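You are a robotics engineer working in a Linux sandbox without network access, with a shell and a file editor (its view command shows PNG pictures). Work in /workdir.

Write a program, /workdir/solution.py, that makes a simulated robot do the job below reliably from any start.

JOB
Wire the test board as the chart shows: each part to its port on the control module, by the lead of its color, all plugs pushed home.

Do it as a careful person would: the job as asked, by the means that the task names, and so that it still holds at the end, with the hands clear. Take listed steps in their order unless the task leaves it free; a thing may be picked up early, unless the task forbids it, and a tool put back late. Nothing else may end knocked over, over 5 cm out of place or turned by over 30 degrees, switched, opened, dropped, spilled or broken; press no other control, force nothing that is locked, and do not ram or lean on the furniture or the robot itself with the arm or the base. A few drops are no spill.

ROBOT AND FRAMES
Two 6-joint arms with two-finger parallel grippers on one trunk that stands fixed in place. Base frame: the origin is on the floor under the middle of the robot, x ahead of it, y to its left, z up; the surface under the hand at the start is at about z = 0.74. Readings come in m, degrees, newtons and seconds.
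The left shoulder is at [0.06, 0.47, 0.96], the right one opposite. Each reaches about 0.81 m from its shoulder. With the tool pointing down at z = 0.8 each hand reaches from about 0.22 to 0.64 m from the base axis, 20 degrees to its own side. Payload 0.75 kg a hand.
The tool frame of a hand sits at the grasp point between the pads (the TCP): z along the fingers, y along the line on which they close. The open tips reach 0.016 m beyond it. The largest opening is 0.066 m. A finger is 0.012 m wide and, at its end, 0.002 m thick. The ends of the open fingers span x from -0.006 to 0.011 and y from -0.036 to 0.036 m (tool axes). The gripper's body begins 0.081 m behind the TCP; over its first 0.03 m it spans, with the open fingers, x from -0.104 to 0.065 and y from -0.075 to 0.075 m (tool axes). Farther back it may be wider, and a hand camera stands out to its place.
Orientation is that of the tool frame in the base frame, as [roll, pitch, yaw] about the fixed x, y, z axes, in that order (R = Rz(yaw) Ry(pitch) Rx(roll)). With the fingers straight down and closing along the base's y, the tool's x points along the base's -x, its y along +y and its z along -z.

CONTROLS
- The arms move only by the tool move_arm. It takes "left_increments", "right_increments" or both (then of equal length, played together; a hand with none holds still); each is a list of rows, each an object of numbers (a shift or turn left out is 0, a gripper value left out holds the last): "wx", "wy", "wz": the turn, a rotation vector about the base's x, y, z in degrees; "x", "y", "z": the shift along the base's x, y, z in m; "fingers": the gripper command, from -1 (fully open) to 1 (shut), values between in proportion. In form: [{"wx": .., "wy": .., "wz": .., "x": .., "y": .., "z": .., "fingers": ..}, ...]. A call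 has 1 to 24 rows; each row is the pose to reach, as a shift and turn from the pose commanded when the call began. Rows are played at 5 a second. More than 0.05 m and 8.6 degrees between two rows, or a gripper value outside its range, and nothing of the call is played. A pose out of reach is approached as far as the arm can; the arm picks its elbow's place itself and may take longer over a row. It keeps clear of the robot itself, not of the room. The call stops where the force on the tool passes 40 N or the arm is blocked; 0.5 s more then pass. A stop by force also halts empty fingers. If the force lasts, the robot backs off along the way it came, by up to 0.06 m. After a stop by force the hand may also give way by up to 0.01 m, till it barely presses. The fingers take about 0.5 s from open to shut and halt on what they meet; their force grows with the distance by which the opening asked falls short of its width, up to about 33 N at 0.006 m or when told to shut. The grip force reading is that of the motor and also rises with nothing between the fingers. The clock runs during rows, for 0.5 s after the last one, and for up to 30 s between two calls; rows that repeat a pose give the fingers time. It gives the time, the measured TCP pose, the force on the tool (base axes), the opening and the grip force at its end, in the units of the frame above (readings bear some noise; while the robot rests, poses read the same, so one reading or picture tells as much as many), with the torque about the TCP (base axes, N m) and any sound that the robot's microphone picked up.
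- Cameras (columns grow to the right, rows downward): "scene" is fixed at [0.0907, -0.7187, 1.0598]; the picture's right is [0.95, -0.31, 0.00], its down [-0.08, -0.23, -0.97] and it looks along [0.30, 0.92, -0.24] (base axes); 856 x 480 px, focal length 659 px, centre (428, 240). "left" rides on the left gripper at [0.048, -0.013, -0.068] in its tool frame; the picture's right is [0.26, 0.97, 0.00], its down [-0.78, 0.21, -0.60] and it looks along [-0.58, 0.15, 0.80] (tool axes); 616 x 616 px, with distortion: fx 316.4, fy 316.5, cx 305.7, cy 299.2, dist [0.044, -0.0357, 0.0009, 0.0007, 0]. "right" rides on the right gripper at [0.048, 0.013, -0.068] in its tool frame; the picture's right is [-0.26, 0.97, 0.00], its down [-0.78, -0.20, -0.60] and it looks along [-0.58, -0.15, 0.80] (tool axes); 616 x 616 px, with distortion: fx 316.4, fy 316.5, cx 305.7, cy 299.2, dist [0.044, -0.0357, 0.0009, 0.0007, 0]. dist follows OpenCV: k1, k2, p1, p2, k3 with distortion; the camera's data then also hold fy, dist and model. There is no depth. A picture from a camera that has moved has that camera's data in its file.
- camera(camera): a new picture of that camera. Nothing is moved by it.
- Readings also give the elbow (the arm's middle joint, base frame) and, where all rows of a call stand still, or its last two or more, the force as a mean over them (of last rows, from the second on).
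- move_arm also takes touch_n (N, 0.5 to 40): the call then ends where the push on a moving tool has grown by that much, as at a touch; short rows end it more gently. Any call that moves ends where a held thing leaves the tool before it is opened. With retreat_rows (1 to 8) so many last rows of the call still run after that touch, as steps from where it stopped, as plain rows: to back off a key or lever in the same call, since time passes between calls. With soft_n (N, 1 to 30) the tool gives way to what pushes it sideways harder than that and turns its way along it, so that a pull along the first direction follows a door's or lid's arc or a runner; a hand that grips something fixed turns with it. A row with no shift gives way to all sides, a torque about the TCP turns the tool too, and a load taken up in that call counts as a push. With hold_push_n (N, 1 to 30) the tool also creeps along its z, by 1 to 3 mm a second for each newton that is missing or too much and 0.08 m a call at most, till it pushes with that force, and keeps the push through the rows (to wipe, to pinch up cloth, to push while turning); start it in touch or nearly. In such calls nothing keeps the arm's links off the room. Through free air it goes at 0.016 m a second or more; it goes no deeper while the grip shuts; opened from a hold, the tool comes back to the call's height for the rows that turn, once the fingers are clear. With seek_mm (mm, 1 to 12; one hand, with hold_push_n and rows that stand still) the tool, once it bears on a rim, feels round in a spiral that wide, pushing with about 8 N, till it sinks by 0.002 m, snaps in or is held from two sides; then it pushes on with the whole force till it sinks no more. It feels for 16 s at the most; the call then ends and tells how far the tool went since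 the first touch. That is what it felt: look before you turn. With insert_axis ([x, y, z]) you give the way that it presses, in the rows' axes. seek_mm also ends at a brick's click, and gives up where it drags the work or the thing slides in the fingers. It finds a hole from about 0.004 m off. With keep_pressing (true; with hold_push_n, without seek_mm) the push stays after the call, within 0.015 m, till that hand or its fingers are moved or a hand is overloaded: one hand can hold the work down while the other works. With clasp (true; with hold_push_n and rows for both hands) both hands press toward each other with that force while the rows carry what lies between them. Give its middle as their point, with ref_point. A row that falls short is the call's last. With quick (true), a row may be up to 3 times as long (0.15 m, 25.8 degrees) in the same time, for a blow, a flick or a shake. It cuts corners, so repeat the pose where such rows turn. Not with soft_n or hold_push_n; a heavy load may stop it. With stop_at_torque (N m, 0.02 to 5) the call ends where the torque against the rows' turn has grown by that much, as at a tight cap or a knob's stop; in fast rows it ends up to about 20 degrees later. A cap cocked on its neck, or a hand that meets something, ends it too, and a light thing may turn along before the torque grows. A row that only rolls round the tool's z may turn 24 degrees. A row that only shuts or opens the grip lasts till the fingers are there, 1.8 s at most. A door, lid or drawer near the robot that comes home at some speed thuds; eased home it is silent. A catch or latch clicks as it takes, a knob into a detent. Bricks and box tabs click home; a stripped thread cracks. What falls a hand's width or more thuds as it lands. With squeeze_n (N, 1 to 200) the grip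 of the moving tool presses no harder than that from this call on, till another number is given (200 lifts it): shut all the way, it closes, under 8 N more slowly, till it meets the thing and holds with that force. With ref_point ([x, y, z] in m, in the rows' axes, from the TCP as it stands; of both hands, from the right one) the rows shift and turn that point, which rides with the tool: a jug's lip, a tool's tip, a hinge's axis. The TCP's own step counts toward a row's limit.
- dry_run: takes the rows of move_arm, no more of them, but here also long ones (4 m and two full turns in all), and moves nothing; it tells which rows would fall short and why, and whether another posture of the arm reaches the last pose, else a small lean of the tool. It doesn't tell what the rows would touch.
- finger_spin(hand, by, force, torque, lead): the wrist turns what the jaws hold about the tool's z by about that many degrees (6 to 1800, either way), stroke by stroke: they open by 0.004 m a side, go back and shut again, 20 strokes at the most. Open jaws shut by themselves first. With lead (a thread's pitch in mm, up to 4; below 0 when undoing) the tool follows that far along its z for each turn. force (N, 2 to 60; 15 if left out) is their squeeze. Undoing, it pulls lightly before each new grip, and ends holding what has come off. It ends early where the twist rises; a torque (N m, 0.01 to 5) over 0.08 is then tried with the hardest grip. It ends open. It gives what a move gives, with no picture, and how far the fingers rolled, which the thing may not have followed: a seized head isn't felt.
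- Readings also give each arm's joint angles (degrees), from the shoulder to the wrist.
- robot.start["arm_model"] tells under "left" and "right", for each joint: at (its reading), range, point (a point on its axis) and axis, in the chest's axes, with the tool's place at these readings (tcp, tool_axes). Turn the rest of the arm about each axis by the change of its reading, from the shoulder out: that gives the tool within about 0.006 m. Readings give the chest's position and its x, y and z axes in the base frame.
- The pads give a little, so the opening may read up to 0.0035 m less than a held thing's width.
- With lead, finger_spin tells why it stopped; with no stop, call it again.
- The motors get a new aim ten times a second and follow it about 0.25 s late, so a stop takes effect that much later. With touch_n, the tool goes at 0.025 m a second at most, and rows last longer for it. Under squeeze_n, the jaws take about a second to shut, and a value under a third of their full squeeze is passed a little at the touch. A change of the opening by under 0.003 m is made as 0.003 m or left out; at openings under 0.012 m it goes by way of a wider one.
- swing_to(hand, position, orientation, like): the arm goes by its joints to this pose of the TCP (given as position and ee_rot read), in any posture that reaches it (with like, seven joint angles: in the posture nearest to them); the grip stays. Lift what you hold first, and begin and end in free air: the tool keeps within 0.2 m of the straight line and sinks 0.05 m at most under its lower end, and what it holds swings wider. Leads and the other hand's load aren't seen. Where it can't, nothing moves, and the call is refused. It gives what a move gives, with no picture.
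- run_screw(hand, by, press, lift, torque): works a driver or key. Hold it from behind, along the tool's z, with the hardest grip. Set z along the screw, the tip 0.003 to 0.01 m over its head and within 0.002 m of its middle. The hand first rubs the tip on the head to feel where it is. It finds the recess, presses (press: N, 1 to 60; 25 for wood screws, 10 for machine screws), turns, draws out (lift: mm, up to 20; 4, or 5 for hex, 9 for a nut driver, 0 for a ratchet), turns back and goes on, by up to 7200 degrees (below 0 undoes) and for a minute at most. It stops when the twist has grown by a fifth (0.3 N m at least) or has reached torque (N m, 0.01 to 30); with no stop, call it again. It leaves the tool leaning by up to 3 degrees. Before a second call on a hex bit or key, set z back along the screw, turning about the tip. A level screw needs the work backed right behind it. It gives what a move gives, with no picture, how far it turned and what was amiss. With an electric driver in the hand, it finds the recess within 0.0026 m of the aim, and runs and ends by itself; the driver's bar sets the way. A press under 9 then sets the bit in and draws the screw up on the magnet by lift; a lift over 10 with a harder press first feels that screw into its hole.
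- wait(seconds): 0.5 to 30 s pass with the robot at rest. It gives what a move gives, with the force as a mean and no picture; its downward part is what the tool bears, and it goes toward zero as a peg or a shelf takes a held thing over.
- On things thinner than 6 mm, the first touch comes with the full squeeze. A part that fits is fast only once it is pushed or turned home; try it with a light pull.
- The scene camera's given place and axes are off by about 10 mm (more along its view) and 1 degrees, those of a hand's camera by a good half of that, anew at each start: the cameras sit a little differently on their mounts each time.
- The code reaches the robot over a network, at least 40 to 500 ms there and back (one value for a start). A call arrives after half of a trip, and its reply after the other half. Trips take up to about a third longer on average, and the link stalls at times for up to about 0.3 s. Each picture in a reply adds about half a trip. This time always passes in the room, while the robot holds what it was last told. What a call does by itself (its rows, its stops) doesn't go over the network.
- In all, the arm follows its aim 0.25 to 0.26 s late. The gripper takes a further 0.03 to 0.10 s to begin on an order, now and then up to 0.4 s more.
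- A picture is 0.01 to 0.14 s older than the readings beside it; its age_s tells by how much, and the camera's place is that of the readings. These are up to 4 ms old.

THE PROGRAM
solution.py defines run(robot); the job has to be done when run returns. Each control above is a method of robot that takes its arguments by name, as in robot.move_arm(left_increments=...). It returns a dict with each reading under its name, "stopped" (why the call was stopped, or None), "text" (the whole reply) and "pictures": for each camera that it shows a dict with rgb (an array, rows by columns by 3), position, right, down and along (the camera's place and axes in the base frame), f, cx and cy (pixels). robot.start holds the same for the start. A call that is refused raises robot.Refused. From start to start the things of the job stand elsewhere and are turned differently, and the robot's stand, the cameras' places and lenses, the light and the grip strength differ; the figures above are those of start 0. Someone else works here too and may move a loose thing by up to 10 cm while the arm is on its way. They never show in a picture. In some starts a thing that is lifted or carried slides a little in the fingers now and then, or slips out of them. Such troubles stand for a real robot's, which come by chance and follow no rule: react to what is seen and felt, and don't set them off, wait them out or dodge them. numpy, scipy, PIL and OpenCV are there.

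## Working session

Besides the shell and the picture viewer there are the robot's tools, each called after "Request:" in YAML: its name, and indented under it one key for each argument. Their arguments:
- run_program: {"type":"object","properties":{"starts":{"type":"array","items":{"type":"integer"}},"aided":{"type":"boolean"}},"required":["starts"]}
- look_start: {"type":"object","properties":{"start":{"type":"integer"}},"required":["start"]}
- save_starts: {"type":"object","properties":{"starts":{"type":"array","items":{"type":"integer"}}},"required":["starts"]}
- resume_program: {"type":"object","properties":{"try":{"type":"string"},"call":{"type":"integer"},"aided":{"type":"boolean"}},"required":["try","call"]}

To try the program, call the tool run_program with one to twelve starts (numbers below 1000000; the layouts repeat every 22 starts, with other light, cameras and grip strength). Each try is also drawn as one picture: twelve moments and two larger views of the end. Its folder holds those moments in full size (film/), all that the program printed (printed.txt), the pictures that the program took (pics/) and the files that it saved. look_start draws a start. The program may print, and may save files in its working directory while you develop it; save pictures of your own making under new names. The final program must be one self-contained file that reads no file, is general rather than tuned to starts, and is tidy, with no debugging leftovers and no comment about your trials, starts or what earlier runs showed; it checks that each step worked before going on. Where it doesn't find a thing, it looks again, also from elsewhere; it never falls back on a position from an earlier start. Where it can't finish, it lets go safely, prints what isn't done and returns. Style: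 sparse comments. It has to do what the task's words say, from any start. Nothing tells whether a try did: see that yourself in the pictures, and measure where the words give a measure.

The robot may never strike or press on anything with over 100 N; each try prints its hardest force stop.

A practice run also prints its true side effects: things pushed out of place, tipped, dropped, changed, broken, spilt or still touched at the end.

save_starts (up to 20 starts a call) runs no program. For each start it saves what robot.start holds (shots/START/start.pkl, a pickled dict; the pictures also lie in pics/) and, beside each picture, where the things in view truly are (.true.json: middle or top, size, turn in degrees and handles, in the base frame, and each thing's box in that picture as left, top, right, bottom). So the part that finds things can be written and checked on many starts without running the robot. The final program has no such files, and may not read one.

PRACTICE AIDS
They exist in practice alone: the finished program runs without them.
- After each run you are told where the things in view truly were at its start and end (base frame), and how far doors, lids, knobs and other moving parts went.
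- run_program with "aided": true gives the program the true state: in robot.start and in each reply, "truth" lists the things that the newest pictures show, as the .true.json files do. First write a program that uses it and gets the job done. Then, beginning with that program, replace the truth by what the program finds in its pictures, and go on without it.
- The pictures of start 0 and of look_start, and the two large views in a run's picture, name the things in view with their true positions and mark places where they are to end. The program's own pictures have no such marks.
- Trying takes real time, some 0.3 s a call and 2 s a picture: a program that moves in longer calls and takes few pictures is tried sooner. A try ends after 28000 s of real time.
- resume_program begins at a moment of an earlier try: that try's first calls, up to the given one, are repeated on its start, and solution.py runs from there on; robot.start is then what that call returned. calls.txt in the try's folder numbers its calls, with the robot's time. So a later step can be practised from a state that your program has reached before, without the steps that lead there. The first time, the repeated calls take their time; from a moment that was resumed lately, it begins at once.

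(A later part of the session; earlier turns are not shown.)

```bash
cd /workdir; cat src/g_plan* src/h_bench* src/e_arm*
```

```text
# ---------------------------------------------------------------- which hand can do what

PAD, FINGER_END = np.array([3.7, 0, 11.5]) * MM, np.array([4.8, 0, 16]) * MM
FINGER_TIPS = np.array([[x, y, 16] for x in (-0.3, 10) for y in (-17, 17)]) * MM
HAND_POINTS = np.array([[x, s * y, z] for s in (1, -1) for x, y, z in (
    (-8, 28, -8), (14, 28, -8), (-22, 45, -46), (22, 45, -46), (-28, 75, -81), (28, 75, -81),
    (-104, 30, -81), (66, 34, -57))]) * MM
WRIST_POINTS = np.array([[x, s * y, z] for s in (1, -1) for x, y, z in (
    (-26, 108, -175), (26, 108, -175), (90, 0, -100), (0, 52, 0))]) * MM
TRUNK_FRONT = 0.155
OBSTACLES = np.r_[BOARD_BODIES, np.array([[[27, PLATE_ENDS[0], -38], [120, PLATE_ENDS[1], 30]],
                                          [[125, -500, -38], [400, 500, 300]],
                                          [[-35, 430, -38], [120, 700, 95]]]) * MM]
SOCKET_TILTS = range(10, 41, 5)
TABLE_TILTS = range(-20, 41, 5)


def grasp(tilt, back=None, lift=0):
    """The tool in a plug's frame. A strongly tilted hand is for far sockets and grips farther back."""
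    back = np.interp(tilt, (25, 40), (15.5, 18.5)) if back is None else back
    return shift(-back * MM, 0, (0.5 + lift) * MM) @ tilted(tilt * DEG) @ pose(p=-PAD)


def backed(T, distance):
    return T @ shift(z=-distance)


def finger_space(opening, height):
    """Points in and between the ends of the open fingers."""
    half = opening / MM / 2 + 2.5
    return np.array([[x, y, 16 - up] for up in np.arange(0, height, 2.5) for y in np.linspace(-half, half, 15)
                     for x in np.arange(-0.3 - 0.35 * up, 11 + 0.2 * up, 2.5)]) * MM


def needed_space(grip, opening):
    """Points (plug's frame) that must be free: between the open fingers, and over the plug ahead of them."""
    ahead = np.mgrid[apply(grip, PAD)[0] / MM:11:2.5, -5:6:2.5, 10:40:2.5].reshape(3, -1).T
    X = np.r_[apply(grip, finger_space(opening, 42)) / MM, ahead]
    return X[(np.abs(X[:, 1]) > BODY[1, 1] + 1) | (X[:, 2] > BODY[1, 2] + 1)] * MM


def around_cable(slant):
    return (0.016 + 0.010 * abs(np.sin(slant * DEG))) / np.cos(slant * DEG)


class Planner:
    def __init__(self, survey):
        self.survey = survey

    def clearance(self, T):
        """Millimetres between the hand at this pose and what stands on the bench."""
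        X = apply(inv(self.survey.board) @ T, HAND_POINTS)
        outside = np.maximum(OBSTACLES[:, :1] - X, X - OBSTACLES[:, 1:]).max(2)
        return float(min(outside.min(), X[:, 2].min() + SOCKET_HEIGHT) / MM)

    def ease(self, arm, *poses):
        """How comfortably the arm goes through these poses, close to each other; below 0 it doesn't."""
        ease, rolls = 8.0, []
        for T in poses:
            q = inverse(arm.side, T)
            from_shoulder = norm((T[:3, 3] - SHOULDER[arm.side])[:2]) - 0.2
            from_trunk = apply(forward(arm.side, q - arm.offsets), WRIST_POINTS)[:, 0].min() - TRUNK_FRONT
            ease = min(ease, arm.margin(q), self.clearance(T), from_shoulder / MM, from_trunk / MM)
            rolls.append(q[5])
        return ease - 40 * bool(np.any(np.abs(np.diff(rolls)) > np.pi))

    def ease_above(self, arm, *poses):
        return self.ease(arm, backed(poses[0], 0.05), *poses, *(backed(T, 0.05) for T in poses[1:][-1:]))

    def ways_in(self, name):
        """The arms and tilts that serve a socket, with how well they do."""
        socket = self.survey.socket(name)
        ways = {(arm, tilt): min(self.ease(arm, socket @ shift(x, 0, z) @ grasp(tilt))
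                                 for x, z in ((0, 0), (-0.035, 0.035)))
                for arm in self.survey.arms for tilt in SOCKET_TILTS}
        enough = min(4.0, max(ways.values()) - 0.8)
        return {way: ease - 0.05 * abs(way[1] - 22) for way, ease in ways.items() if ease >= enough}

    def skew(self, arm, socket, held):
        """The slight turn of the plug that keeps the shoulder short of its stop at a far socket."""
        for angle in np.arange(0, 3.6, 0.5) * DEG * (-1 if arm.side == "left" else 1):
            q = inverse(arm.side, socket @ shift(-3 * MM) @ turn("z", angle) @ inv(held))
            if q[1] - arm.offsets[1] < HIGHEST[1] - 1 * DEG:
                break
        return turn("z", angle)

    def grasps(self, plug, name, sideways):
        """The arms and tilts with which a plug can be taken up, and what each is worth."""
        ways = self.ways_in(name)
        inserting = {arm for arm, _ in ways}
        options = {}
        for arm, tilt in itertools.product(self.survey.arms, TABLE_TILTS):
            ease = self.ease_above(arm, plug @ grasp(tilt))
            if ease > 1:
                worth = 30 + ways[arm, tilt] if (arm, tilt) in ways else 18 * (arm in inserting) - 0.1 * abs(tilt - 20)
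                options[arm, tilt] = (-0.3 * abs(tilt - 15) if sideways else worth) + min(ease, 5)
        return options

    def lookout(self, arm, place):
        """The steepest pose from which the hand's camera has a place on the table in plain view."""
        for tilt, yaw in itertools.product((-10, 0, 10, 20, 30), (0, 20, -20)):
            T = backed(stance(place[0] - 0.02, place[1], self.survey.table, yaw, tilt), 0.23)
            if self.ease(arm, T) > 2:
                return T, tilt
        return None, np.inf

    def cable_grip(self, plug, place, angle, pull):
        """The cost, arm, pose and opening for taking a plug's cable where it runs at this angle."""
        options = []
        for arm, flip, slant, tilt in itertools.product(self.survey.arms, (0, 180), range(-60, 61, 15), (0, -12, 12, -24)):
            yaw = wrap(angle + (flip + slant) * DEG)
            options.append(((slant / 20) ** 2 + abs(tilt) / 8 + abs(yaw), arm,
                            flat(*place, yaw) @ tilted(tilt * DEG) @ pose(p=-FINGER_END), around_cable(slant)))
        for cost, arm, T, opening in sorted(options, key=lambda option: option[0]):
            if self.ease_above(arm, T, pose(p=pull) @ T) > 1:
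                X = apply(inv(plug) @ T, finger_space(opening + 0.008, 22)) / MM
                if not np.any(np.all((X > BODY[0] - [9, 4, 9]) & (X < BODY[1] + [14, 4, 4]), 1)):
                    return cost, arm, T, opening
        return np.inf, None, None, None

    def tug(self, plug, cable, anchor, room):
        """How to pull a cable, given as rows of length, x, y and angle, so that its plug comes to lie free."""
        def free(places, enough):
            return np.minimum(room[tuple(Map.cell(places).T)], enough)

        middle, to_board = apply(plug, MIDDLE), inv(self.survey.board)
        angles, lengths = (grid.ravel() for grid in np.meshgrid(np.arange(0, 360, 20) * DEG, (0.04, 0.06, 0.08, 0.11)))
        pulls = np.c_[np.cos(angles), np.sin(angles), 0 * angles] * lengths[:, None]
        choices = []
        for length, x, y, angle in cable:
            place = np.array([x, y, self.survey.table])
            ends = place + pulls
            taut = np.minimum(1, norm(middle - place) / np.linalg.norm(middle - ends, axis=1, keepdims=True))
            trailing = ends + (middle - ends) * taut
            lands = trailing + np.exp(-(length / 0.06) ** 2) * (middle + pulls - trailing)
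            x, y, _ = apply(to_board, lands).T
            astray = np.max([0.285 - lands[:, 0], 0.25 - ends[:, 0], x + 0.075, np.abs(y - 0.02) - 0.3, 0 * x], 0)
            if anchor is not None:
                reach = max(norm(place - anchor), 0.31 - length)
                astray += 3 * np.maximum(np.linalg.norm(ends - anchor, axis=1) - reach, 0)
            crossing = np.mean([free(start + s * (end - start), 10) for start, end in ((place, ends), (middle, lands))
                                for s in (0.25, 0.5, 0.75, 1)], 0)
            worth = (free(lands, 36) + 5 * free(place, 16) + 2 * crossing - 800 * astray - 50 * lengths - 60 * length
                     - 40 * np.maximum(-np.cos(angles - angle) - 0.2, 0))
            choices.append((worth.max(), place, angle, pulls[worth.argmax()]))
        best, best_worth = None, -np.inf
        for worth, place, angle, pull in sorted(choices, key=lambda choice: -choice[0]):
            if worth < best_worth:
                break
            cost, *grip = self.cable_grip(plug, place, angle, pull)
            if worth - cost > best_worth:
                best, best_worth = (*grip, angle, pull), worth - cost
        return best

    def spot(self, plug, anchor, room, turns, worth):
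        """A free place on the table near a plug, within its lead's reach of the anchor, by `worth`."""
        middle, board, trail = apply(plug, MIDDLE), self.survey.board, apply(plug, [-0.14, 0, 0])
        farthest = 1.0 if anchor is None else max(0.3, norm((middle - anchor)[:2]) - 0.01)
        spots = []
        for x, y, change in itertools.product(np.arange(-0.26, -0.079, 0.015), np.arange(-0.29, 0.33, 0.015), turns):
            place = apply(board, [x, y, 0.008 - SOCKET_HEIGHT])
            way = norm((place - middle)[:2])
            if place[0] < 0.275 or way > 0.3 or (anchor is not None and norm((place - anchor)[:2]) > farthest):
                continue
            spot = lying(place, heading(plug) + change * DEG)
            free = room[tuple(Map.cell(apply(spot, [[0.005, 0, 0], [-0.014, 0, 0], [-0.035, 0, 0]])).T)].min()
            x, y, _ = apply(inv(spot), trail)
            kink = 2 * np.arctan2(abs(y), -x) + 100 * max(0, 0.11 - np.hypot(x, y))
            spots.append((0.5 * min(free, 28) + min(free, 14) - 40 * way - kink, spot))
        best, best_worth = None, -np.inf
        for value, spot in sorted(spots, key=lambda s: -s[0]):
            if value < best_worth:
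                break
            value += worth(spot)
            if value > best_worth:
                best, best_worth = spot, value
        return best

# ---------------------------------------------------------------- looking over the bench

WIRING = {"red": ("heater", "port 3"), "blue": ("inlet valve", "port 1"), "yellow": ("door switch", "port 5"),
          "green": ("wash motor", "port 2"), "white": ("sensor", "port 4")}
PARKED = {"left": stance(0.33, 0.45, 1.0, 0, 0), "right": stance(0.33, -0.42, 1.0, 0, 0)}
BOARD_VIEWS = {"left": [(0.42, 0.14, 0.90, 0, 45), (0.40, 0.05, 0.87, 45, 10), (0.38, 0.28, 0.88, -40, 20),
                        (0.38, 0.22, 0.92, 0, 35), (0.44, 0.10, 0.93, 0, 30)],
               "right": [(0.42, -0.02, 0.90, 0, 45), (0.38, -0.10, 0.87, -40, 15), (0.36, -0.05, 0.87, 60, 30),
                         (0.38, -0.10, 0.92, 0, 35), (0.44, -0.06, 0.93, 0, 30)]}
LOOKOUTS = [(-0.17, 0.20), (-0.17, -0.20), (-0.25, -0.24), (-0.25, 0.16), (-0.11, 0.24), (-0.11, -0.2), (-0.11, 0.02),
            (-0.25, -0.04), (-0.22, 0.34), (-0.11, 0.38)]
BOARD_SPACE = [[-2, -900, -38], [900, 900, 40]]
LABEL_SPACE = [[PLATE_FRONT - 1, PLATE_ENDS[0], -38], [0, PLATE_ENDS[1], -26]]
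TABLE_SPACE = [[-300, -330, -39], [0, 520, -38]]
HIGH = 0.87


class Failed(Exception):
    """A step did not work."""


class Bench:
    def __init__(self, robot):
        self.arms = {side: Arm(robot, side) for side in ("left", "right")}
        self.survey = Survey(list(self.arms.values()))
        self.planner = Planner(self.survey)
        self.start_views = {side: View(robot.start["pictures"][side]) for side in self.arms}
        self.parked, self.seated = set(), {}
        self.last_seen = {colour: [] for colour in WIRING}
        self.clutter = {colour: np.zeros(Map.SIZE, bool) for colour in WIRING}

    def park(self, arm):
        for _ in range(3):
            if arm.side not in self.parked and not arm.travel(PARKED[arm.side], HIGH, FULL_OPENING):
                self.parked.add(arm.side)

    def use(self, arm):
        for other in self.arms.values():
            if other is not arm:
                self.park(other)
        self.parked.discard(arm.side)

    def calibrate(self):
        for side, arm in self.arms.items():
            view = self.start_views[side]
            for place in BOARD_VIEWS[side]:
                fit = find_mount(view, arm.nominal, arm.opening)
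                note("mount", side, round(fit.share, 2), untwist(inv(arm.nominal) @ fit.T) * U)  #D
                if fit.share > 0.7:
                    arm.mount = fit.T
                    break
                self.use(arm)
                arm.travel(stance(*place), HIGH, FULL_OPENING)
                view = arm.look()
                view.blocked[:] = 0
            self.use(arm)
            good = 0
            for place in BOARD_VIEWS[side] * 2:
                arm.travel(stance(*place), HIGH, FULL_OPENING)
                view = arm.look()
                fit = self.survey.fit_board(arm, view, radius=24) if good else search_board(view, arm.mount[:3, 3])
                if fit and self.survey.add(arm, view, fit):
                    gains = None if good else white_gains(view, fit)
                    arm.gains = arm.gains if gains is None else gains
                    good += 1
                if good == 3:
                    break
            if not good:
                raise Failed("the board was not found")
            arm.travel(stance(0.44, 0.15 if side == "left" else -0.15, 0.86, 0, 15), HIGH)
            arm.feel_dead_band()
        note("board", self.survey.state[12:] * [1e3, 1e3, 1e3, 57.3], self.survey.state[:12] / DEG)  #D

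    def fit_board(self, arm, view):
        """The board's fit, with the leads in front of it left out."""
        view = copy.copy(view)
        leads = np.any([coloured(view, colour) for colour in ("red", "green", "blue")], 0)
        view.blocked = view.blocked | cv2.dilate(leads.astype(np.uint8), disc(3))
        return self.survey.fit_board(arm, view, self.seated)

    def see(self, arm):
        """A picture, and the board's pose in its camera's frame."""
        view = arm.look()
        fit = self.fit_board(arm, view)
        return view, fit.T if fit and self.survey.add(arm, view, fit) else inv(view.T) @ self.survey.board

    def leads_in(self, view, board):
        """Masks of the leads in a picture, by colour, without the board and the plugs that stick in it."""
        def region(*boxes):
            mask = behind(inv(board)[:3, 3], far, np.array(boxes) * MM, 0).reshape(pixels.shape[:2])
            return cv2.resize(np.uint8(mask), view.blocked.shape[::-1], interpolation=cv2.INTER_NEAREST) > 0

        pixels = np.dstack(np.meshgrid(*(np.arange(1.5, size, 4) for size in view.size)))
        far = apply(inv(board), view.rays(pixels))
        free = ~region(BOARD_SPACE, *(BODY + [[-2, SOCKETS[name] - 2, -2], [2, SOCKETS[name] + 2, 2]] for name in self.seated))
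        wood = region(TABLE_SPACE) & ~region(LABEL_SPACE)
        return {colour: coloured(view, colour) & free & (wood | (colour != "white")) for colour in WIRING}

    def look_at(self, place, colours, hands):
        """Sightings of the loose plugs of these colours around a place, by colour."""
        def cost(arm):
            return (lookouts[arm][1] + 12 * (arm.side in self.parked) + 12 * (arm not in hands)
                    + 80 * abs(place[1] - SHOULDER[arm.side][1]))

        lookouts = {arm: self.planner.lookout(arm, place) for arm in self.arms.values()}
        arm = min(lookouts, key=cost)
        if lookouts[arm][0] is None:
            return {}
        self.use(arm)
        arm.travel(lookouts[arm][0], HIGH, FULL_OPENING)
        view, board = self.see(arm)
        table, masks = self.survey.table, self.leads_in(view, board)
        visible = Map.of(view, (view.blocked == 0).astype(np.uint8), table) > 0
        for colour, mask in masks.items():
            self.clutter[colour][visible] = Map.of(view, mask.astype(np.uint8), table + 0.005)[visible] > 0
        found = {colour: [Sighting(view, fit, masks, colour) for fit in find_plugs(view, colour, table, masks[colour])
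                          if norm((apply(view.T @ fit.T, MIDDLE) - view.T[:3, 3])[:2]) < 0.25] for colour in colours}
        note(" look", arm.side, (np.array(place) / MM).round(), lookouts[arm][1], {c: [show(s.plug) for s in p] for c, p in found.items() if p})  #D
        return found

    def scan(self, wanted, hint=None, hands=()):
        """Look at one place after another until so many loose plugs of each colour are found."""
        places = [apply(self.survey.board, [x, y, 0])[:2] for x, y in LOOKOUTS]
        if hint is not None:
            places = [hint] + sorted(places, key=lambda place: norm((place - hint) * [1.5, 1]))
        found = {colour: [] for colour in wanted}
        for place in places:
            missing = [colour for colour in wanted if len(found[colour]) < wanted[colour]]
            if not missing:
                break
            for colour, sightings in self.look_at(place, missing, hands).items():
                for new in sightings:
                    if all(norm((new.middle - old.middle)[:2]) > 0.025 for old in found[colour]):
                        found[colour].append(new)
        return found

    def room(self, colour):
        """Distance to the nearest other lead, in mm, over the map."""
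        others = np.any([mask for other, mask in self.clutter.items() if other != colour], 0)
        return cv2.distanceTransform((~others).astype(np.uint8), cv2.DIST_L2, 3)

    def anchor(self, colour):
        """Where a lead's cable leaves the plug that is home; None if neither is."""
        ends = [apply(self.survey.socket(name), [BOOT_END * MM, 0, 0]) for name in WIRING[colour] if name in self.seated]
        return ends[0] if ends else None

    def stands_out(self, view, board, name):
        """How far the plug stands out of this socket, in mm; None if it isn't seen there."""
        socket = board @ shift(y=SOCKETS[name] * MM)
        plug = seated_plug(view, self.seated[name], socket)
        note("  check", name, plug and (round(plug.share, 2), plug.count, untwist(inv(socket) @ plug.T) * U))  #D
        return -(inv(socket) @ plug.T)[0, 3] / MM if plug else None

# ---------------------------------------------------------------- one arm

DEAD_BAND = np.array([0.1, 0.85, 0.35, 0.15, 0.2, 0.15]) * DEG
DROOP = np.array([0, 2.3, 1.5, 3, 3, 0]) * DEG
STIFFNESS = np.array([78, 290, 250, 52, 120, 6])
LOWEST = np.array([-170, -95, 8, -130, 10, -172]) * DEG
HIGHEST = np.array([170, 70, 160, 130, 122, 172]) * DEG
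FULL_OPENING = 0.066
ROW_KEYS = ("wx", "wy", "wz", "x", "y", "z")


def steps_between(A, B, shift_step, turn_step):
    g = gap(B, A)
    n = int(max(norm(g[3:]) / shift_step, norm(g[:3]) / turn_step)) + 1
    return [moved(A, g * (i + 1) / n) for i in range(n)]


class Arm:
    """Moves are given as true poses; `offsets` tells how far the joints are from their readings."""

    def __init__(self, robot, side):
        self.robot, self.side = robot, side
        self.offsets, self.slack, self.dead_band = np.zeros(6), np.zeros(6), DEAD_BAND
        self.pressing, self.snapped, self.popped = None, False, False
        self.take(robot.start)
        view = View(robot.start["pictures"][side])
        self.nominal = inv(view.T) @ forward(side, self.read)
        self.mount, self.gains = self.nominal, np.ones(3)

    def take(self, reply):
        R = Rotation.from_euler("xyz", reply[self.side + "_ee_rot"], degrees=True).as_matrix()
        self.read = inverse(self.side, pose(R, reply[self.side + "_position"]))
        self.opening = reply[self.side + "_opening"]
        self.reply = reply

    @property
    def joints(self):
        return self.read + self.offsets

    @property
    def tool(self):
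        return forward(self.side, self.joints)

    def margin(self, q):
        """Degrees that are left to the nearest end of a joint's useful range."""
        read = q - self.offsets
        return float(np.minimum(read - LOWEST, HIGHEST - read).min() / DEG)

    def aim(self, read, slack, force=(0, 0, 0)):
        """The command under which the soft joints rest at these readings and push with this force."""
        J = jacobian(self.side, read)
        return forward(self.side, read + self.dead_band * slack + DROOP * J[5] + J[3:].T @ force / STIFFNESS)

    def play(self, rows, opening=None, **options):
        rows = [dict(zip(ROW_KEYS, map(float, np.r_[row[:3] / DEG, row[3:]]))) for row in rows]
        if opening is not None:
            rows[0]["fingers"] = float(np.clip(1 - 2 * opening / FULL_OPENING, -1, 1))
        self.take(self.robot.move_arm(**{self.side + "_increments": rows}, **options))
        self.snapped |= "snap" in self.reply["text"]
        self.popped |= "pop" in self.reply["text"]
        return self.reply["stopped"]

    def follow(self, path, opening=None, rest=1, forces=None, **options):
        """Go through these joint angles, each joint led by its dead band. Tells why it stopped, if it did."""
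        aims = [self.aim(self.read, self.slack) if self.pressing is None else self.pressing]
        slacks, before = [self.slack], self.joints
        for q, force in zip(path, np.zeros((len(path), 3)) if forces is None else forces):
            slack = np.where(np.abs(q - before) > 0.03 * DEG, np.sign(q - before), slacks[-1])
            more = steps_between(aims[-1], self.aim(q - self.offsets, slack, force), 0.048, 8.3 * DEG)
            aims, slacks, before = aims + more, slacks + [slack] * len(more), q
        aims, slacks = aims + aims[-1:] * rest, slacks + slacks[-1:] * rest
        self.pressing = None if forces is None else aims[-1]
        for first in range(0, len(aims) - 1, 24):
            rows = [gap(T, aims[first]) for T in aims[first + 1:first + 25]]
            self.slack = slacks[first + len(rows)]
            stopped = self.play(rows, opening, **options)
            if stopped:
                self.pressing = None
                return stopped
        return None

    def press(self, poses, forces):
        """Go through these poses in touch with something, pushing on it with these forces."""
        return self.follow([inverse(self.side, T) for T in poses], forces=forces)

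    def reach(self, target):
        """Go slowly to a pose at which the hand may touch something. Tells by how much it is missed."""
        for _ in range(2):
            poses = steps_between(self.tool, target, 0.008, 6 * DEG)
            self.pressing = None
            self.press(poses, np.zeros((len(poses), 3)))
            miss = gap(self.tool, target)[3:]
            note("   miss", miss / MM, self.reply[self.side + "_ft_force"])  #D
            if norm(miss) < 0.003 or miss[2] > 0.003:
                break
        return miss

    def relax(self):
        if self.pressing is not None:
            rest = steps_between(self.pressing, self.aim(self.read, np.zeros(6)), 0.025, 3 * DEG)
            self.play([gap(T, self.pressing) for T in rest + rest[-1:]])
            self.pressing, self.slack = None, np.zeros(6)

    def feel_dead_band(self):
        short = []
        for way in (1, -1) * 4:
            q = self.joints + way * np.array([1, -1, 1.5, 1.5, -1.5, 1.5]) * DEG
            self.follow([q])
            short.append(self.slack * (q - self.joints))
        self.dead_band = np.clip(self.dead_band + np.median(short[1:], 0) / 2, 0.4 * DEAD_BAND, 1.5 * DEAD_BAND)
        note("dead band", self.side, (self.dead_band / DEG).round(2).tolist(), (np.array(short[1:]) / DEG / 2).std(0).round(2).tolist())  #D

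    def line(self, A, B, step=0.03):
        return [inverse(self.side, T) for T in steps_between(A, B, step, 6 * DEG)]

    def sweep(self, a, b, step=0.04):
        """Evenly spaced joint angles from a to b."""
        fine = [a + (b - a) * s for s in np.linspace(0, 1, 13)]
        gaps = [gap(forward(self.side, q), forward(self.side, p)) for p, q in zip(fine, fine[1:])]
        n = int(12 * max(max(norm(g[3:]) / step, norm(g[:3]) / (7.5 * DEG)) for g in gaps)) + 1
        return [a + (b - a) * (i + 1) / n for i in range(n)]

    def slide(self, target, step=0.03, **options):
        return self.follow(self.line(self.tool, target, step), **options)

    def glide(self, poses, step, **options):
        return self.follow([q for A, B in zip([self.tool] + poses, poses) for q in self.line(A, B, step)], **options)

    def travel(self, target, height, opening=None, step=0.035):
        """Rise to a height, cross over and come down on the target."""
        start, end = (shift(z=max(0, height - T[2, 3])) @ T for T in (self.tool, target))
        crossing = self.line(start, end, step)
        jumps = np.abs(np.diff([inverse(self.side, start)] + crossing, axis=0))
        if jumps.max() > 25 * DEG or min(map(self.margin, crossing)) < min(0, self.margin(crossing[-1])):
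            crossing = []
            for q in self.sweep(inverse(self.side, start), inverse(self.side, end), step):
                T = forward(self.side, q)
                crossing.append(inverse(self.side, shift(z=height - T[2, 3]) @ T) if T[2, 3] < height - MM else q)
        rise = self.line(self.tool, start, step) if start[2, 3] > self.tool[2, 3] + MM else []
        descent = self.line(end, target, 0.6 * step) if end[2, 3] > target[2, 3] + MM else []
        return self.follow(rise + crossing + descent, opening)

    def grip(self, opening):
        return self.play([np.zeros(6)] * 4, opening)

    def look(self):
        view = View(self.robot.camera(camera=self.side)["pictures"][self.side], self.gains)
        self.read = inverse(self.side, view.T @ self.nominal)
        view.T = self.tool @ inv(self.mount)
        for body in finger_bodies(self.opening):
            view.blocked |= view.hull(apply(self.mount, body), 4)
        return view
```

```bash
cd /workdir; cat src/d_plugs* src/f_room*; sed -n 1,60p src/c_models*
```

```text
# ---------------------------------------------------------------- plugs
# A plug's frame: origin in the middle of its front face, x along its nose, z up. Sizes in mm.

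BODY = np.array([[-28.0, -9, -8], [0, 9, 8]])
NOSE = np.array([[0.0, -6.3, -3.15], [10, 6.3, 3.15]])
BOOT_END, BOOT_RADII, ROUNDING = -36.0, (4.1, 3.0), 1.2
MIDDLE = np.array([-14, 0, 0]) * MM
COLOURED, DARK, WHITE = 0, 1, 2
POSTURES = ((8, 0, 0), (9, 90, 0), (14, 0, 0), (13, 0, 15), (13, 0, -15), (14, 90, 0), (22, 0, 0), (19, 0, 30),
            (19, 0, -30), (14, 90, 15), (14, 90, -15), (13, 30, 0), (13, -30, 0), (13, 60, 0), (13, -60, 0))
CONTRASTS = {"red": (0.54, -1, 0.46), "green": (-0.65, 1, -0.3), "blue": (-0.5, 0, 0.8), "yellow": (0, 0.68, -0.8)}
SEEMS_NEARER = {"blue": 1.4, "white": 0.7, "yellow": 0.3}  # Against the dark fingers, these colours look larger.


def outline(eye, box, rounding, layer):
    """The edges of a rounded box that are its outline from the eye."""
    box = box + [[rounding], [-rounding]]
    facing = np.array([eye < box[0], eye > box[1]])
    rows = []
    for axis, s, t in itertools.product(range(3), (0, 1), (0, 1)):
        j, k = (axis + 1) % 3, (axis + 2) % 3
        if facing[s, j] != facing[t, k]:
            ends = box.copy()
            ends[:, j], ends[:, k] = box[s, j], box[t, k]
            rows += edge(*ends, box.mean(0) - ends.mean(0), 0.8, 1.2, rounding, 1, layer, layer)
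    return rows


def plug_edges(T):
    eye = inv(T)[:3, 3] / MM
    rows = outline(eye, BODY, ROUNDING, COLOURED) + outline(eye, NOSE, 0.8, WHITE)
    toward = np.arctan2(eye[2], eye[1])
    spokes = [np.array([0, np.cos(toward + a), np.sin(toward + a)]) for a in np.arange(-90, 91, 22.5) * DEG]
    for s in (spokes[0], spokes[-1]):
        rows += edge([BODY[0, 0], 0, 0] + BOOT_RADII[0] * s, [BOOT_END, 0, 0] + BOOT_RADII[1] * s, -s,
                     0.8, 1.0, 0, 1, DARK, DARK)
    if eye[0] < BODY[0, 0]:
        rows += [np.r_[([BODY[0, 0], 0, 0] + BOOT_RADII[0] * s) * MM, np.cross(s, [1, 0, 0]), -s, 0, 1, DARK, DARK]
                 for s in spokes[1:-1]]
    E = np.array(rows)
    hidden = behind(eye * MM, E[:, :3], [BODY * MM]) & (E[:, 12] != COLOURED)
    tail = np.array([[BOOT_END - 12, -4.5, -4.5], [BODY[0, 0], 4.5, 4.5]])
    hidden |= behind(eye * MM, E[:, :3], [tail * MM, NOSE * MM]) & (E[:, 12] == COLOURED)
    return E[~hidden]


def colourfulness(rgb, colour):
    """About 1 on plastic of that colour; 0 or less on wood, black and the other colours."""
    r, g, b = np.moveaxis(np.log(np.maximum(rgb, 0) + 12), -1, 0)
    red, blue = r - g, b - g
    if colour == "red":
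        return (red + 0.7 * blue) / 0.9
    if colour == "green":
        return (-red - 0.35 * blue - 0.6 * np.maximum(blue, 0) - 0.5 * np.maximum(-blue - 0.7, 0)) / 0.7
    if colour == "blue":
        return (blue - 0.5 * red) / 0.75
    if colour == "yellow":
        return (-blue - 0.25 - 1.2 * np.maximum(np.abs(red - 0.18) - 0.1, 0)) / 0.9
    return 0.8 * (b - 4.8) + 2 * (0.3 - np.hypot(red, blue))


def plug_images(view, colour):
    """Images in which the body, the boot and the nose stand out. A white body may also be lighter or darker."""
    if colour == "white":
        bodies = [0.9 * view.rgb.min(2) - 0.4 * view.rgb.max(2), 0.25 * view.rgb.mean(2), -0.25 * view.rgb.mean(2)]
    else:
        bodies = [view.rgb @ np.float32(CONTRASTS[colour])]
    return np.array([[body, -0.5 * view.rgb.max(2), 0.5 * view.rgb.min(2)] for body in bodies])


def corners(box):
    return np.array(list(itertools.product(*np.array(box).T)))


def is_plug(fit):
    """Whether the body's outline was found, and a boot or a nose with it."""
    found, seen = np.array([fit.share_of(layer) for layer in (COLOURED, DARK, WHITE)]).T
    return bool(seen[0] > 45 and found[0] > 0.6 * seen[0] and found[1:].sum() > max(6, 0.45 * seen[1:].sum()))


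def merit(fit):
    return fit.count * (fit.share - 0.3)


def lying(place, yaw, roll=0.0, pitch=0.0):
    return flat(*place, yaw) @ turn("y", pitch) @ turn("x", roll) @ pose(p=-MIDDLE)


def plug_at(view, images, slope, place, headings, radius, roll, pitch, give):
    """Fit of a plug that lies with its middle near a place, with one of these headings."""
    best, to_camera = [], inv(view.T)
    scale = view.focal[0] / apply(to_camera, place)[2]
    steps = np.linspace(-radius, radius, 2 * min(10, int(radius * scale / 1.5) + 1) + 1) * scale
    shifts = np.array(list(itertools.product(steps, steps)))
    middle = view.pixels(apply(to_camera, place))
    for yaw in headings:
        T = to_camera @ lying(place, yaw, roll, pitch)
        edges = plug_edges(T)
        u, n, _ = project_edges(view, edges, T)
        score = edge_score(slope, edges, u + shifts[:, None], n, 4)
        best.append((score.max(), yaw, shifts[score.argmax()]))
    _, yaw, offset = max(best, key=lambda b: b[0])
    prior = to_camera @ lying(view.on_level([middle + offset], place[2])[0], yaw, roll, pitch)
    reach = float(np.clip(2 * MM * scale, 2.5, 8))
    spread = np.array([2 * give * DEG, 2 * give * DEG, 10 * DEG, 5 * MM, 5 * MM, min(5, 2.5 * give) * MM])
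    spread = spread[[0, 2, 1, 3, 5, 4]] if abs(roll) > 45 * DEG else spread
    return Fit(view, images, plug_edges, prior, spread, (reach, 0.7 * reach, max(2, 0.5 * reach), 2), 1.2, None, MIDDLE)


def plug_near(view, images, slope, place, table, headings, radius):
    """The best fit near a place: flat on the table, on its side, or propped up on something."""
    def worth(fit):
        return fit.share * min(fit.count, 60) * (1 + 0.2 * is_plug(fit)) * (1 + 0.08 * (fit in fits[:2]))

    pixel = view.pixels(apply(inv(view.T), place))
    fits = []
    for height, roll, pitch in POSTURES:
        middle = view.on_level([pixel], table + height * MM)[0]
        fits.append(plug_at(view, images, slope, middle, headings, radius, roll * DEG, pitch * DEG, 1 if height < 10 else 4))
        if len(fits) in (2, 6) and any(fit.share > 0.82 and is_plug(fit) for fit in fits):
            break
    return max(fits, key=worth)


def held_edges(T):
    """The edges of a plug in the fingers: not its nose, nor the one that the nearer finger hides."""
    E = plug_edges(T)
    hidden = (E[:, 1] * np.sign(inv(T)[1, 3]) > 0.007) & (E[:, 2] < 0) & (np.abs(E[:, 3]) > 0.5)
    return E[~hidden & (E[:, 12] != WHITE)]


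def held_plug(view, colour, prior, pad):
    """Fit of the plug between the fingers, where it can slide and pitch about the pads."""
    def fit_from(T):
        return Fit(view, images, held_edges, T, [0.5 * DEG, 5 * DEG, 0.5 * DEG, 2 * MM, 0.3 * MM, 1.5 * MM],
                   (4, 3, 2, 2), 1.2, None, pad)

    view = copy.copy(view)
    view.blocked = np.zeros_like(view.blocked)
    images = plug_images(view, colour)
    slope, fits = slopes(view, images), [fit_from(prior)]
    for pitches, reach in ((range(-12, 13, 4), 6), (range(-56, 57, 7), 14)):
        steps = np.linspace(-reach, reach, 19) * MM
        slips = np.array([[x, 0, z] for x in steps for z in steps])
        best = []
        for pitch in pitches:
            T = prior @ about(pad, turn("y", pitch * DEG))
            edges = held_edges(T)
            u = view.pixels(apply(T, edges[:, :3] + slips[:, None]))
            score = edge_score(slope, edges, u, project_edges(view, edges, T)[1], 4)
            best.append((score.max(), T @ pose(p=slips[score.argmax()])))
        fits += [fit_from(T) for _, T in sorted(best, key=lambda b: -b[0])[:3]]
        if max(fit.share for fit in fits) > 0.78:
            break
    fit = max(fits, key=lambda fit: fit.share * min(fit.count, 50))
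    ray = apply(fit.T, MIDDLE)
    fit.T = pose(p=SEEMS_NEARER.get(colour, 0) * MM * ray / norm(ray)) @ fit.T
    return fit


def seated_plug(view, colour, socket):
    """Fit of a plug that sticks in a socket (camera frame); None if there is none."""
    def model(T):
        edges = plug_edges(T)
        return edges[edges[:, 12] != WHITE]

    images = plug_images(view, colour)
    fits = [Fit(view, images, model, socket @ shift(-out * MM),
                [1 * DEG, 2 * DEG, 1.5 * DEG, 3 * MM, 0.5 * MM, 0.5 * MM], (4, 3, 2, 2), 1.2)
            for out in (0, 3, 6)]
    fit = max(fits, key=merit)
    return fit if fit.share > 0.5 and fit.count > 30 else None


class Map:
    """The bench from above, a pixel to the millimetre."""

    LOW, SIZE = np.array([0.10, -0.45]), (560, 1120)

    @classmethod
    def of(cls, view, image, z):
        X = np.dstack([*(np.indices(cls.SIZE) * MM + cls.LOW[:, None, None]), np.full(cls.SIZE, z)])
        X = apply(inv(view.T), X[::4, ::4])
        u = np.where(X[..., 2:] > 0.02, view.pixels(X), -999).astype(np.float32)
        u = cv2.warpAffine(u, np.float32([[4, 0, 0], [0, 4, 0]]), cls.SIZE[::-1], borderMode=cv2.BORDER_REPLICATE)
        return cv2.remap(image, u, None, cv2.INTER_LINEAR)

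    @classmethod
    def place(cls, cell):
        return cls.LOW + np.asarray(cell) * MM

    @classmethod
    def cell(cls, place):
        return np.clip(np.round((np.asarray(place)[..., :2] - cls.LOW) / MM).astype(int), 0, np.array(cls.SIZE) - 1)


def coloured(view, colour):
    return (cv2.GaussianBlur(colourfulness(view.rgb, colour), (0, 0), 0.8) > 0.42) & (view.blocked == 0)


def find_plugs(view, colour, table, mask):
    """Fits of the plugs that lie on the table, given the pixels of their colour."""
    plan = Map.of(view, mask.astype(np.uint8) * 255, table + 0.011) > 127
    cores = cv2.erode(plan.astype(np.uint8), disc(5))
    count, _, stats, centres = cv2.connectedComponentsWithStats(cores)
    blobs = [i for i in range(1, count) if 12 < stats[i, cv2.CC_STAT_AREA] < 1500]
    if not blobs:
        return []
    images = plug_images(view, colour)
    slope = slopes(view, images)
    fits = [plug_near(view, images, slope, np.r_[Map.place(centres[i][::-1]), table + 0.011], table,
                      np.arange(0, 360, 12) * DEG, 0.009) for i in blobs[:8]]
    return [fit for fit in fits if is_plug(fit)]


class Sighting:
    """A loose plug in one picture, with the masks of the leads around it and, last, of their plugs."""

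    def __init__(self, view, fit, masks, colour):
        self.view, self.T, self.plug = view, fit.T, view.T @ fit.T
        self.middle = apply(self.plug, MIDDLE)
        nose = view.hull(apply(fit.T, corners(NOSE) * MM), 4) > 0
        whole = view.hull(apply(fit.T, np.r_[corners(BODY), corners([[-48, -5, -5], [-28, 5, 5]])] * MM), 4) > 0
        self.own = masks[colour] & (view.hull(apply(fit.T, corners(BODY) * MM), 3) == 0)
        self.others = [cv2.dilate(np.uint8(mask & ~(nose & (each == "white")) & ~(whole & (each == colour))), disc(1))
                       for each, mask in masks.items()]
        thick = disc(int(0.006 * view.focal[0] / fit.T[2, 3]) + 1)
        self.others.append(np.max([cv2.morphologyEx(mask, cv2.MORPH_OPEN, thick) for mask in self.others], 0))

    def shows(self, X):
        """For points in the room: which leads show in their place, and which points can't be seen."""
        u = self.view.pixels(apply(inv(self.view.T), X))
        hidden = ~self.view.sees(u) | behind(inv(self.T)[:3, 3], apply(inv(self.plug), X), [BODY * MM], 0)
        return np.array([nearest(mask, u) > 0 for mask in self.others]), hidden

    def cable(self, table):
        """Rows of length from the boot, x, y and angle, for places on the plug's cable that are in sight."""
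        plan = cv2.GaussianBlur(Map.of(self.view, np.float32(self.own), table + 0.005), (0, 0), 1)
        thin = np.uint8(plan > 0.4)
        thin = (thin > 0) & (cv2.dilate(cv2.erode(thin, disc(6)), disc(10)) == 0)
        boot = self.view.on_level([self.view.pixels(apply(self.T, [BOOT_END * MM, 0, 0]))], table + 0.005)[0]
        toll, lengths = np.where(thin, 1, 3.5).astype(np.float32), np.full(Map.SIZE, 1e4, np.float32)
        lengths[tuple(Map.cell(boot))] = 0
        for _ in range(220):
            lengths = np.min([lengths, cv2.erode(lengths, disc(1)) + toll, cv2.erode(lengths, None) + 1.41 * toll], 0)
        cells, lengths, rows = np.argwhere(thin), lengths[thin], []
        for length in range(15, 220, 5):
            ring = np.abs(lengths - length) < 1.5
            if ring.any():
                apart = np.linalg.norm(cells - cells[ring][plan[thin][ring].argmax()], axis=1)
                spread = np.cov(np.c_[cells, lengths][apart < 9].T, bias=True)
                (across, along), ways = np.linalg.eigh(spread[:2, :2])
                way = ways[:, 1] * np.copysign(1, ways[:, 1] @ spread[2, :2])
                if along > max(9, 3 * across):
                    rows.append((length * MM, *Map.place(cells[apart < 4].mean(0)), np.arctan2(way[1], way[0])))
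        return rows

    def bend(self, table):
        """The angle from the way that the cable comes to the way that the plug points."""
        rows = [row for row in self.cable(table) if 0.05 < row[0] < 0.16]
        if not rows:
            return 0.0
        x, y = apply(self.plug, [BOOT_END * MM, 0, 0])[:2] - rows[-1][1:3]
        return wrap(heading(self.plug) - np.arctan2(y, x))


def crowding(sightings, plug, X):
    """How much of other leads may lie at these points (plug's frame), going by all the pictures of the plug.

    Beside the plug the pictures tell little of a lead's height, and most lie low.
    """
    middle = sightings[-1].middle
    shown, possible = False, True
    for each in sightings:
        same_height = each.view.on_level([each.view.pixels(apply(each.T, MIDDLE))], middle[2])[0]
        leads, hidden = each.shows(apply(plug, X) + same_height - middle)
        shown, possible = shown | (leads & ~hidden), possible & (leads | hidden)
    weights = np.select([np.abs(X[:, 1]) < 0.006, X[:, 2] < -0.001], [3, 1.5], 0.25)
    met = shown & possible
    return float(weights @ met.any(0) + 1.5 * np.sum(met[-1] & (X[:, 2] < 0.008)))

# ---------------------------------------------------------------- where the board and the arms truly are

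class Survey:
    """Kalman filter over the joint offsets of both arms and the board's place and heading."""

    def __init__(self, arms):
        self.arms = arms
        self.state = np.r_[np.zeros(12), 0.5, 0.1, TABLE + SOCKET_HEIGHT, 0]
        joints = np.array([0.8, 1, 1.2, 3.5, 2.5, 3.5]) * DEG
        self.cov = np.diag(np.r_[joints, joints, 0.3, 0.3, 0.005, 10 * DEG] ** 2)

    @property
    def board(self):
        return flat(*self.state[12:])

    @property
    def table(self):
        return self.state[14] - SOCKET_HEIGHT

    def socket(self, name):
        return self.board @ shift(y=SOCKETS[name] * MM)

    def add(self, arm, view, fit):
        """Learn from a fit of the board, unless it contradicts what is known."""
        mine = np.arange(6) + 6 * self.arms.index(arm)
        cov = self.cov.copy()
        cov[mine, mine] += (0.08 * DEG) ** 2
        noise = (np.linalg.inv(fit.info + np.diag([10.0] * 3 + [100.0] * 3))
                 + np.diag([0.35 * DEG] * 3 + [1.2 * MM] * 3) ** 2)

        def miss(x):
            seen = arm.mount @ inv(forward(arm.side, arm.read + x[mine])) @ flat(*x[12:])
            return untwist(inv(fit.T @ fit.to_pivot) @ seen @ fit.to_pivot)

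        x = self.state
        for _ in range(3):
            e = miss(x)
            H = np.array([miss(x + 1e-6 * d) - e for d in np.eye(len(x))]).T / 1e-6
            surprise = e + H @ (self.state - x)
            S = H @ cov @ H.T + noise
            gain = cov @ H.T @ np.linalg.inv(S)
            x = self.state - gain @ surprise
        if surprise @ np.linalg.solve(S, surprise) > 60:
            return False
        self.state, self.cov = x, cov - gain @ H @ cov
        for i, each in enumerate(self.arms):
            each.offsets = x[6 * i:6 * i + 6]
        view.T = arm.tool @ inv(arm.mount)
        return True

    def fit_board(self, arm, view, taken=(), radius=12):
        """The board's fit near where it is expected; None if too little of it is seen."""
        prior, image, model = inv(view.T) @ self.board, board_image(view), board_model(taken)
        start = slide_edges(view, slopes(view, image), model(prior), prior, radius, 3)
        loose = radius / 12
        fit = Fit(view, image, model, prior, loose * np.array([0.8 * DEG] * 3 + [3 * MM] * 3), (6, 4, 3, 2), 1.0,
                  start, apply(inv(prior), arm.mount[:3, 3]))
        return fit if fit.share > 0.55 and fit.count > 50 else None


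def white_gains(view, fit):
    """Colour gains that make the board's labels a neutral 200."""
    X = np.array([[x, y + s, PLATE_TOP] for y in SOCKETS.values() if abs(y) > MODULE
                  for x in range(-24, -5, 2) for s in range(-25, 26, 2)]) * MM
    u = view.pixels(apply(fit.T, X))
    colours = nearest(view.rgb, u[view.sees(u) & ~behind(inv(fit.T)[:3, 3], X, BOARD_BODIES)])
    if len(colours) < 60:
        return None
    grey = colours.mean(1)
    return 200 / np.median(colours[grey >= np.percentile(grey, 55)], 0)

# ---------------------------------------------------------------- the fingers

def finger_edges(opening):
    g, rows = opening / MM / 2, []
    for s in (1, -1):
        rows += edge([-0.3, s * (g + 0.15), 16], [-10.75, s * (g + 2.9), -14], [0, -s, 0], 3)
        rows += edge([-0.3, s * (g + 0.15), 16], [9.5, s * (g + 0.15), 16], [0, -s, 1], 1.4, 0.8)
        rows += edge([9.5, s * (g + 1.8), 16], [14.7, s * (g + 12.1), -9], [1, 0, 1], 3)
    return np.array(rows)


def finger_bodies(opening):
    g = opening / MM / 2
    return [np.array([[-0.3, s * g, 16], [9.5, s * g, 16], [9.5, s * (g + 2), 16], [-22, s * (g + 5.5), -46],
                      [22, s * (g + 4), -42], [-22, s * (g + 30), -46], [21.5, s * (g + 26), -42]]) * MM
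            for s in (1, -1)]


def find_mount(view, nominal, opening):
    """Where the tool truly is in the camera's frame, from the outline of the fingers."""
    image = 60 * np.log(view.rgb.mean(2) + 15)[None, None]
    edges = finger_edges(opening)
    n = project_edges(view, edges, nominal)[1]
    across, along = np.arange(-11, 11.1) * MM, np.arange(-24, 24.1, 2) * MM
    shifts = np.array(list(itertools.product(across, across, along)))
    u = view.pixels(apply(nominal, edges[:, :3])[None] + shifts[:, None])
    score = edge_score(slopes(view, image, 2), edges, u, n, 6)
    start = pose(p=shifts[score.argmax()]) @ nominal
    return Fit(view, image, lambda T: edges, nominal, [0.4 * DEG] * 3 + [6 * MM] * 3, (6, 3, 2), 3,
               start, inv(nominal)[:3, 3])


# ---------------------------------------------------------------- the board
# Its frame: origin in the mouth of port 3, x into the sockets, y to the left. Sizes in mm.

SOCKETS = {"heater": 225, "inlet valve": 145, "port 1": 80, "port 2": 40, "port 3": 0, "port 4": -40,
           "port 5": -80, "door switch": -145, "wash motor": -210, "sensor": -275}
SOCKET_HEIGHT = 38 * MM
PLATE_TOP, PLATE_FRONT, PLATE_ENDS = -26.4, -32.5, (-308, 258)
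POST, MODULE = 15.1, 104.3
BOARD_BODIES = np.array([[[0, -MODULE, PLATE_TOP], [70, MODULE, 31]]]
                        + [[[0, y - POST, PLATE_TOP], [27, y + POST, 14]]
                           for y in SOCKETS.values() if abs(y) > MODULE]) * MM
FRAMES, LABELS, OUTLINES, PLATE = 10, 11, 12, 13


def board_edges():
    rows = []

    def rectangle(y, w, h, way, trim, step, group):
        for s in (1, -1):
            rows.extend(edge([0, y - w, s * h], [0, y + w, s * h], [0, 0, s * way], trim, step, group=group))
            rows.extend(edge([0, y + s * w, -h], [0, y + s * w, h], [0, s * way, 0], trim, step, group=group))

    for i, y in enumerate(SOCKETS.values()):
        rectangle(y, 6.7, 3.6, 1, 1.2, 1.2, i)
        if abs(y) < MODULE:
            rectangle(y, 13.78, 11.08, -1, 3, 2, FRAMES)
            continue
```

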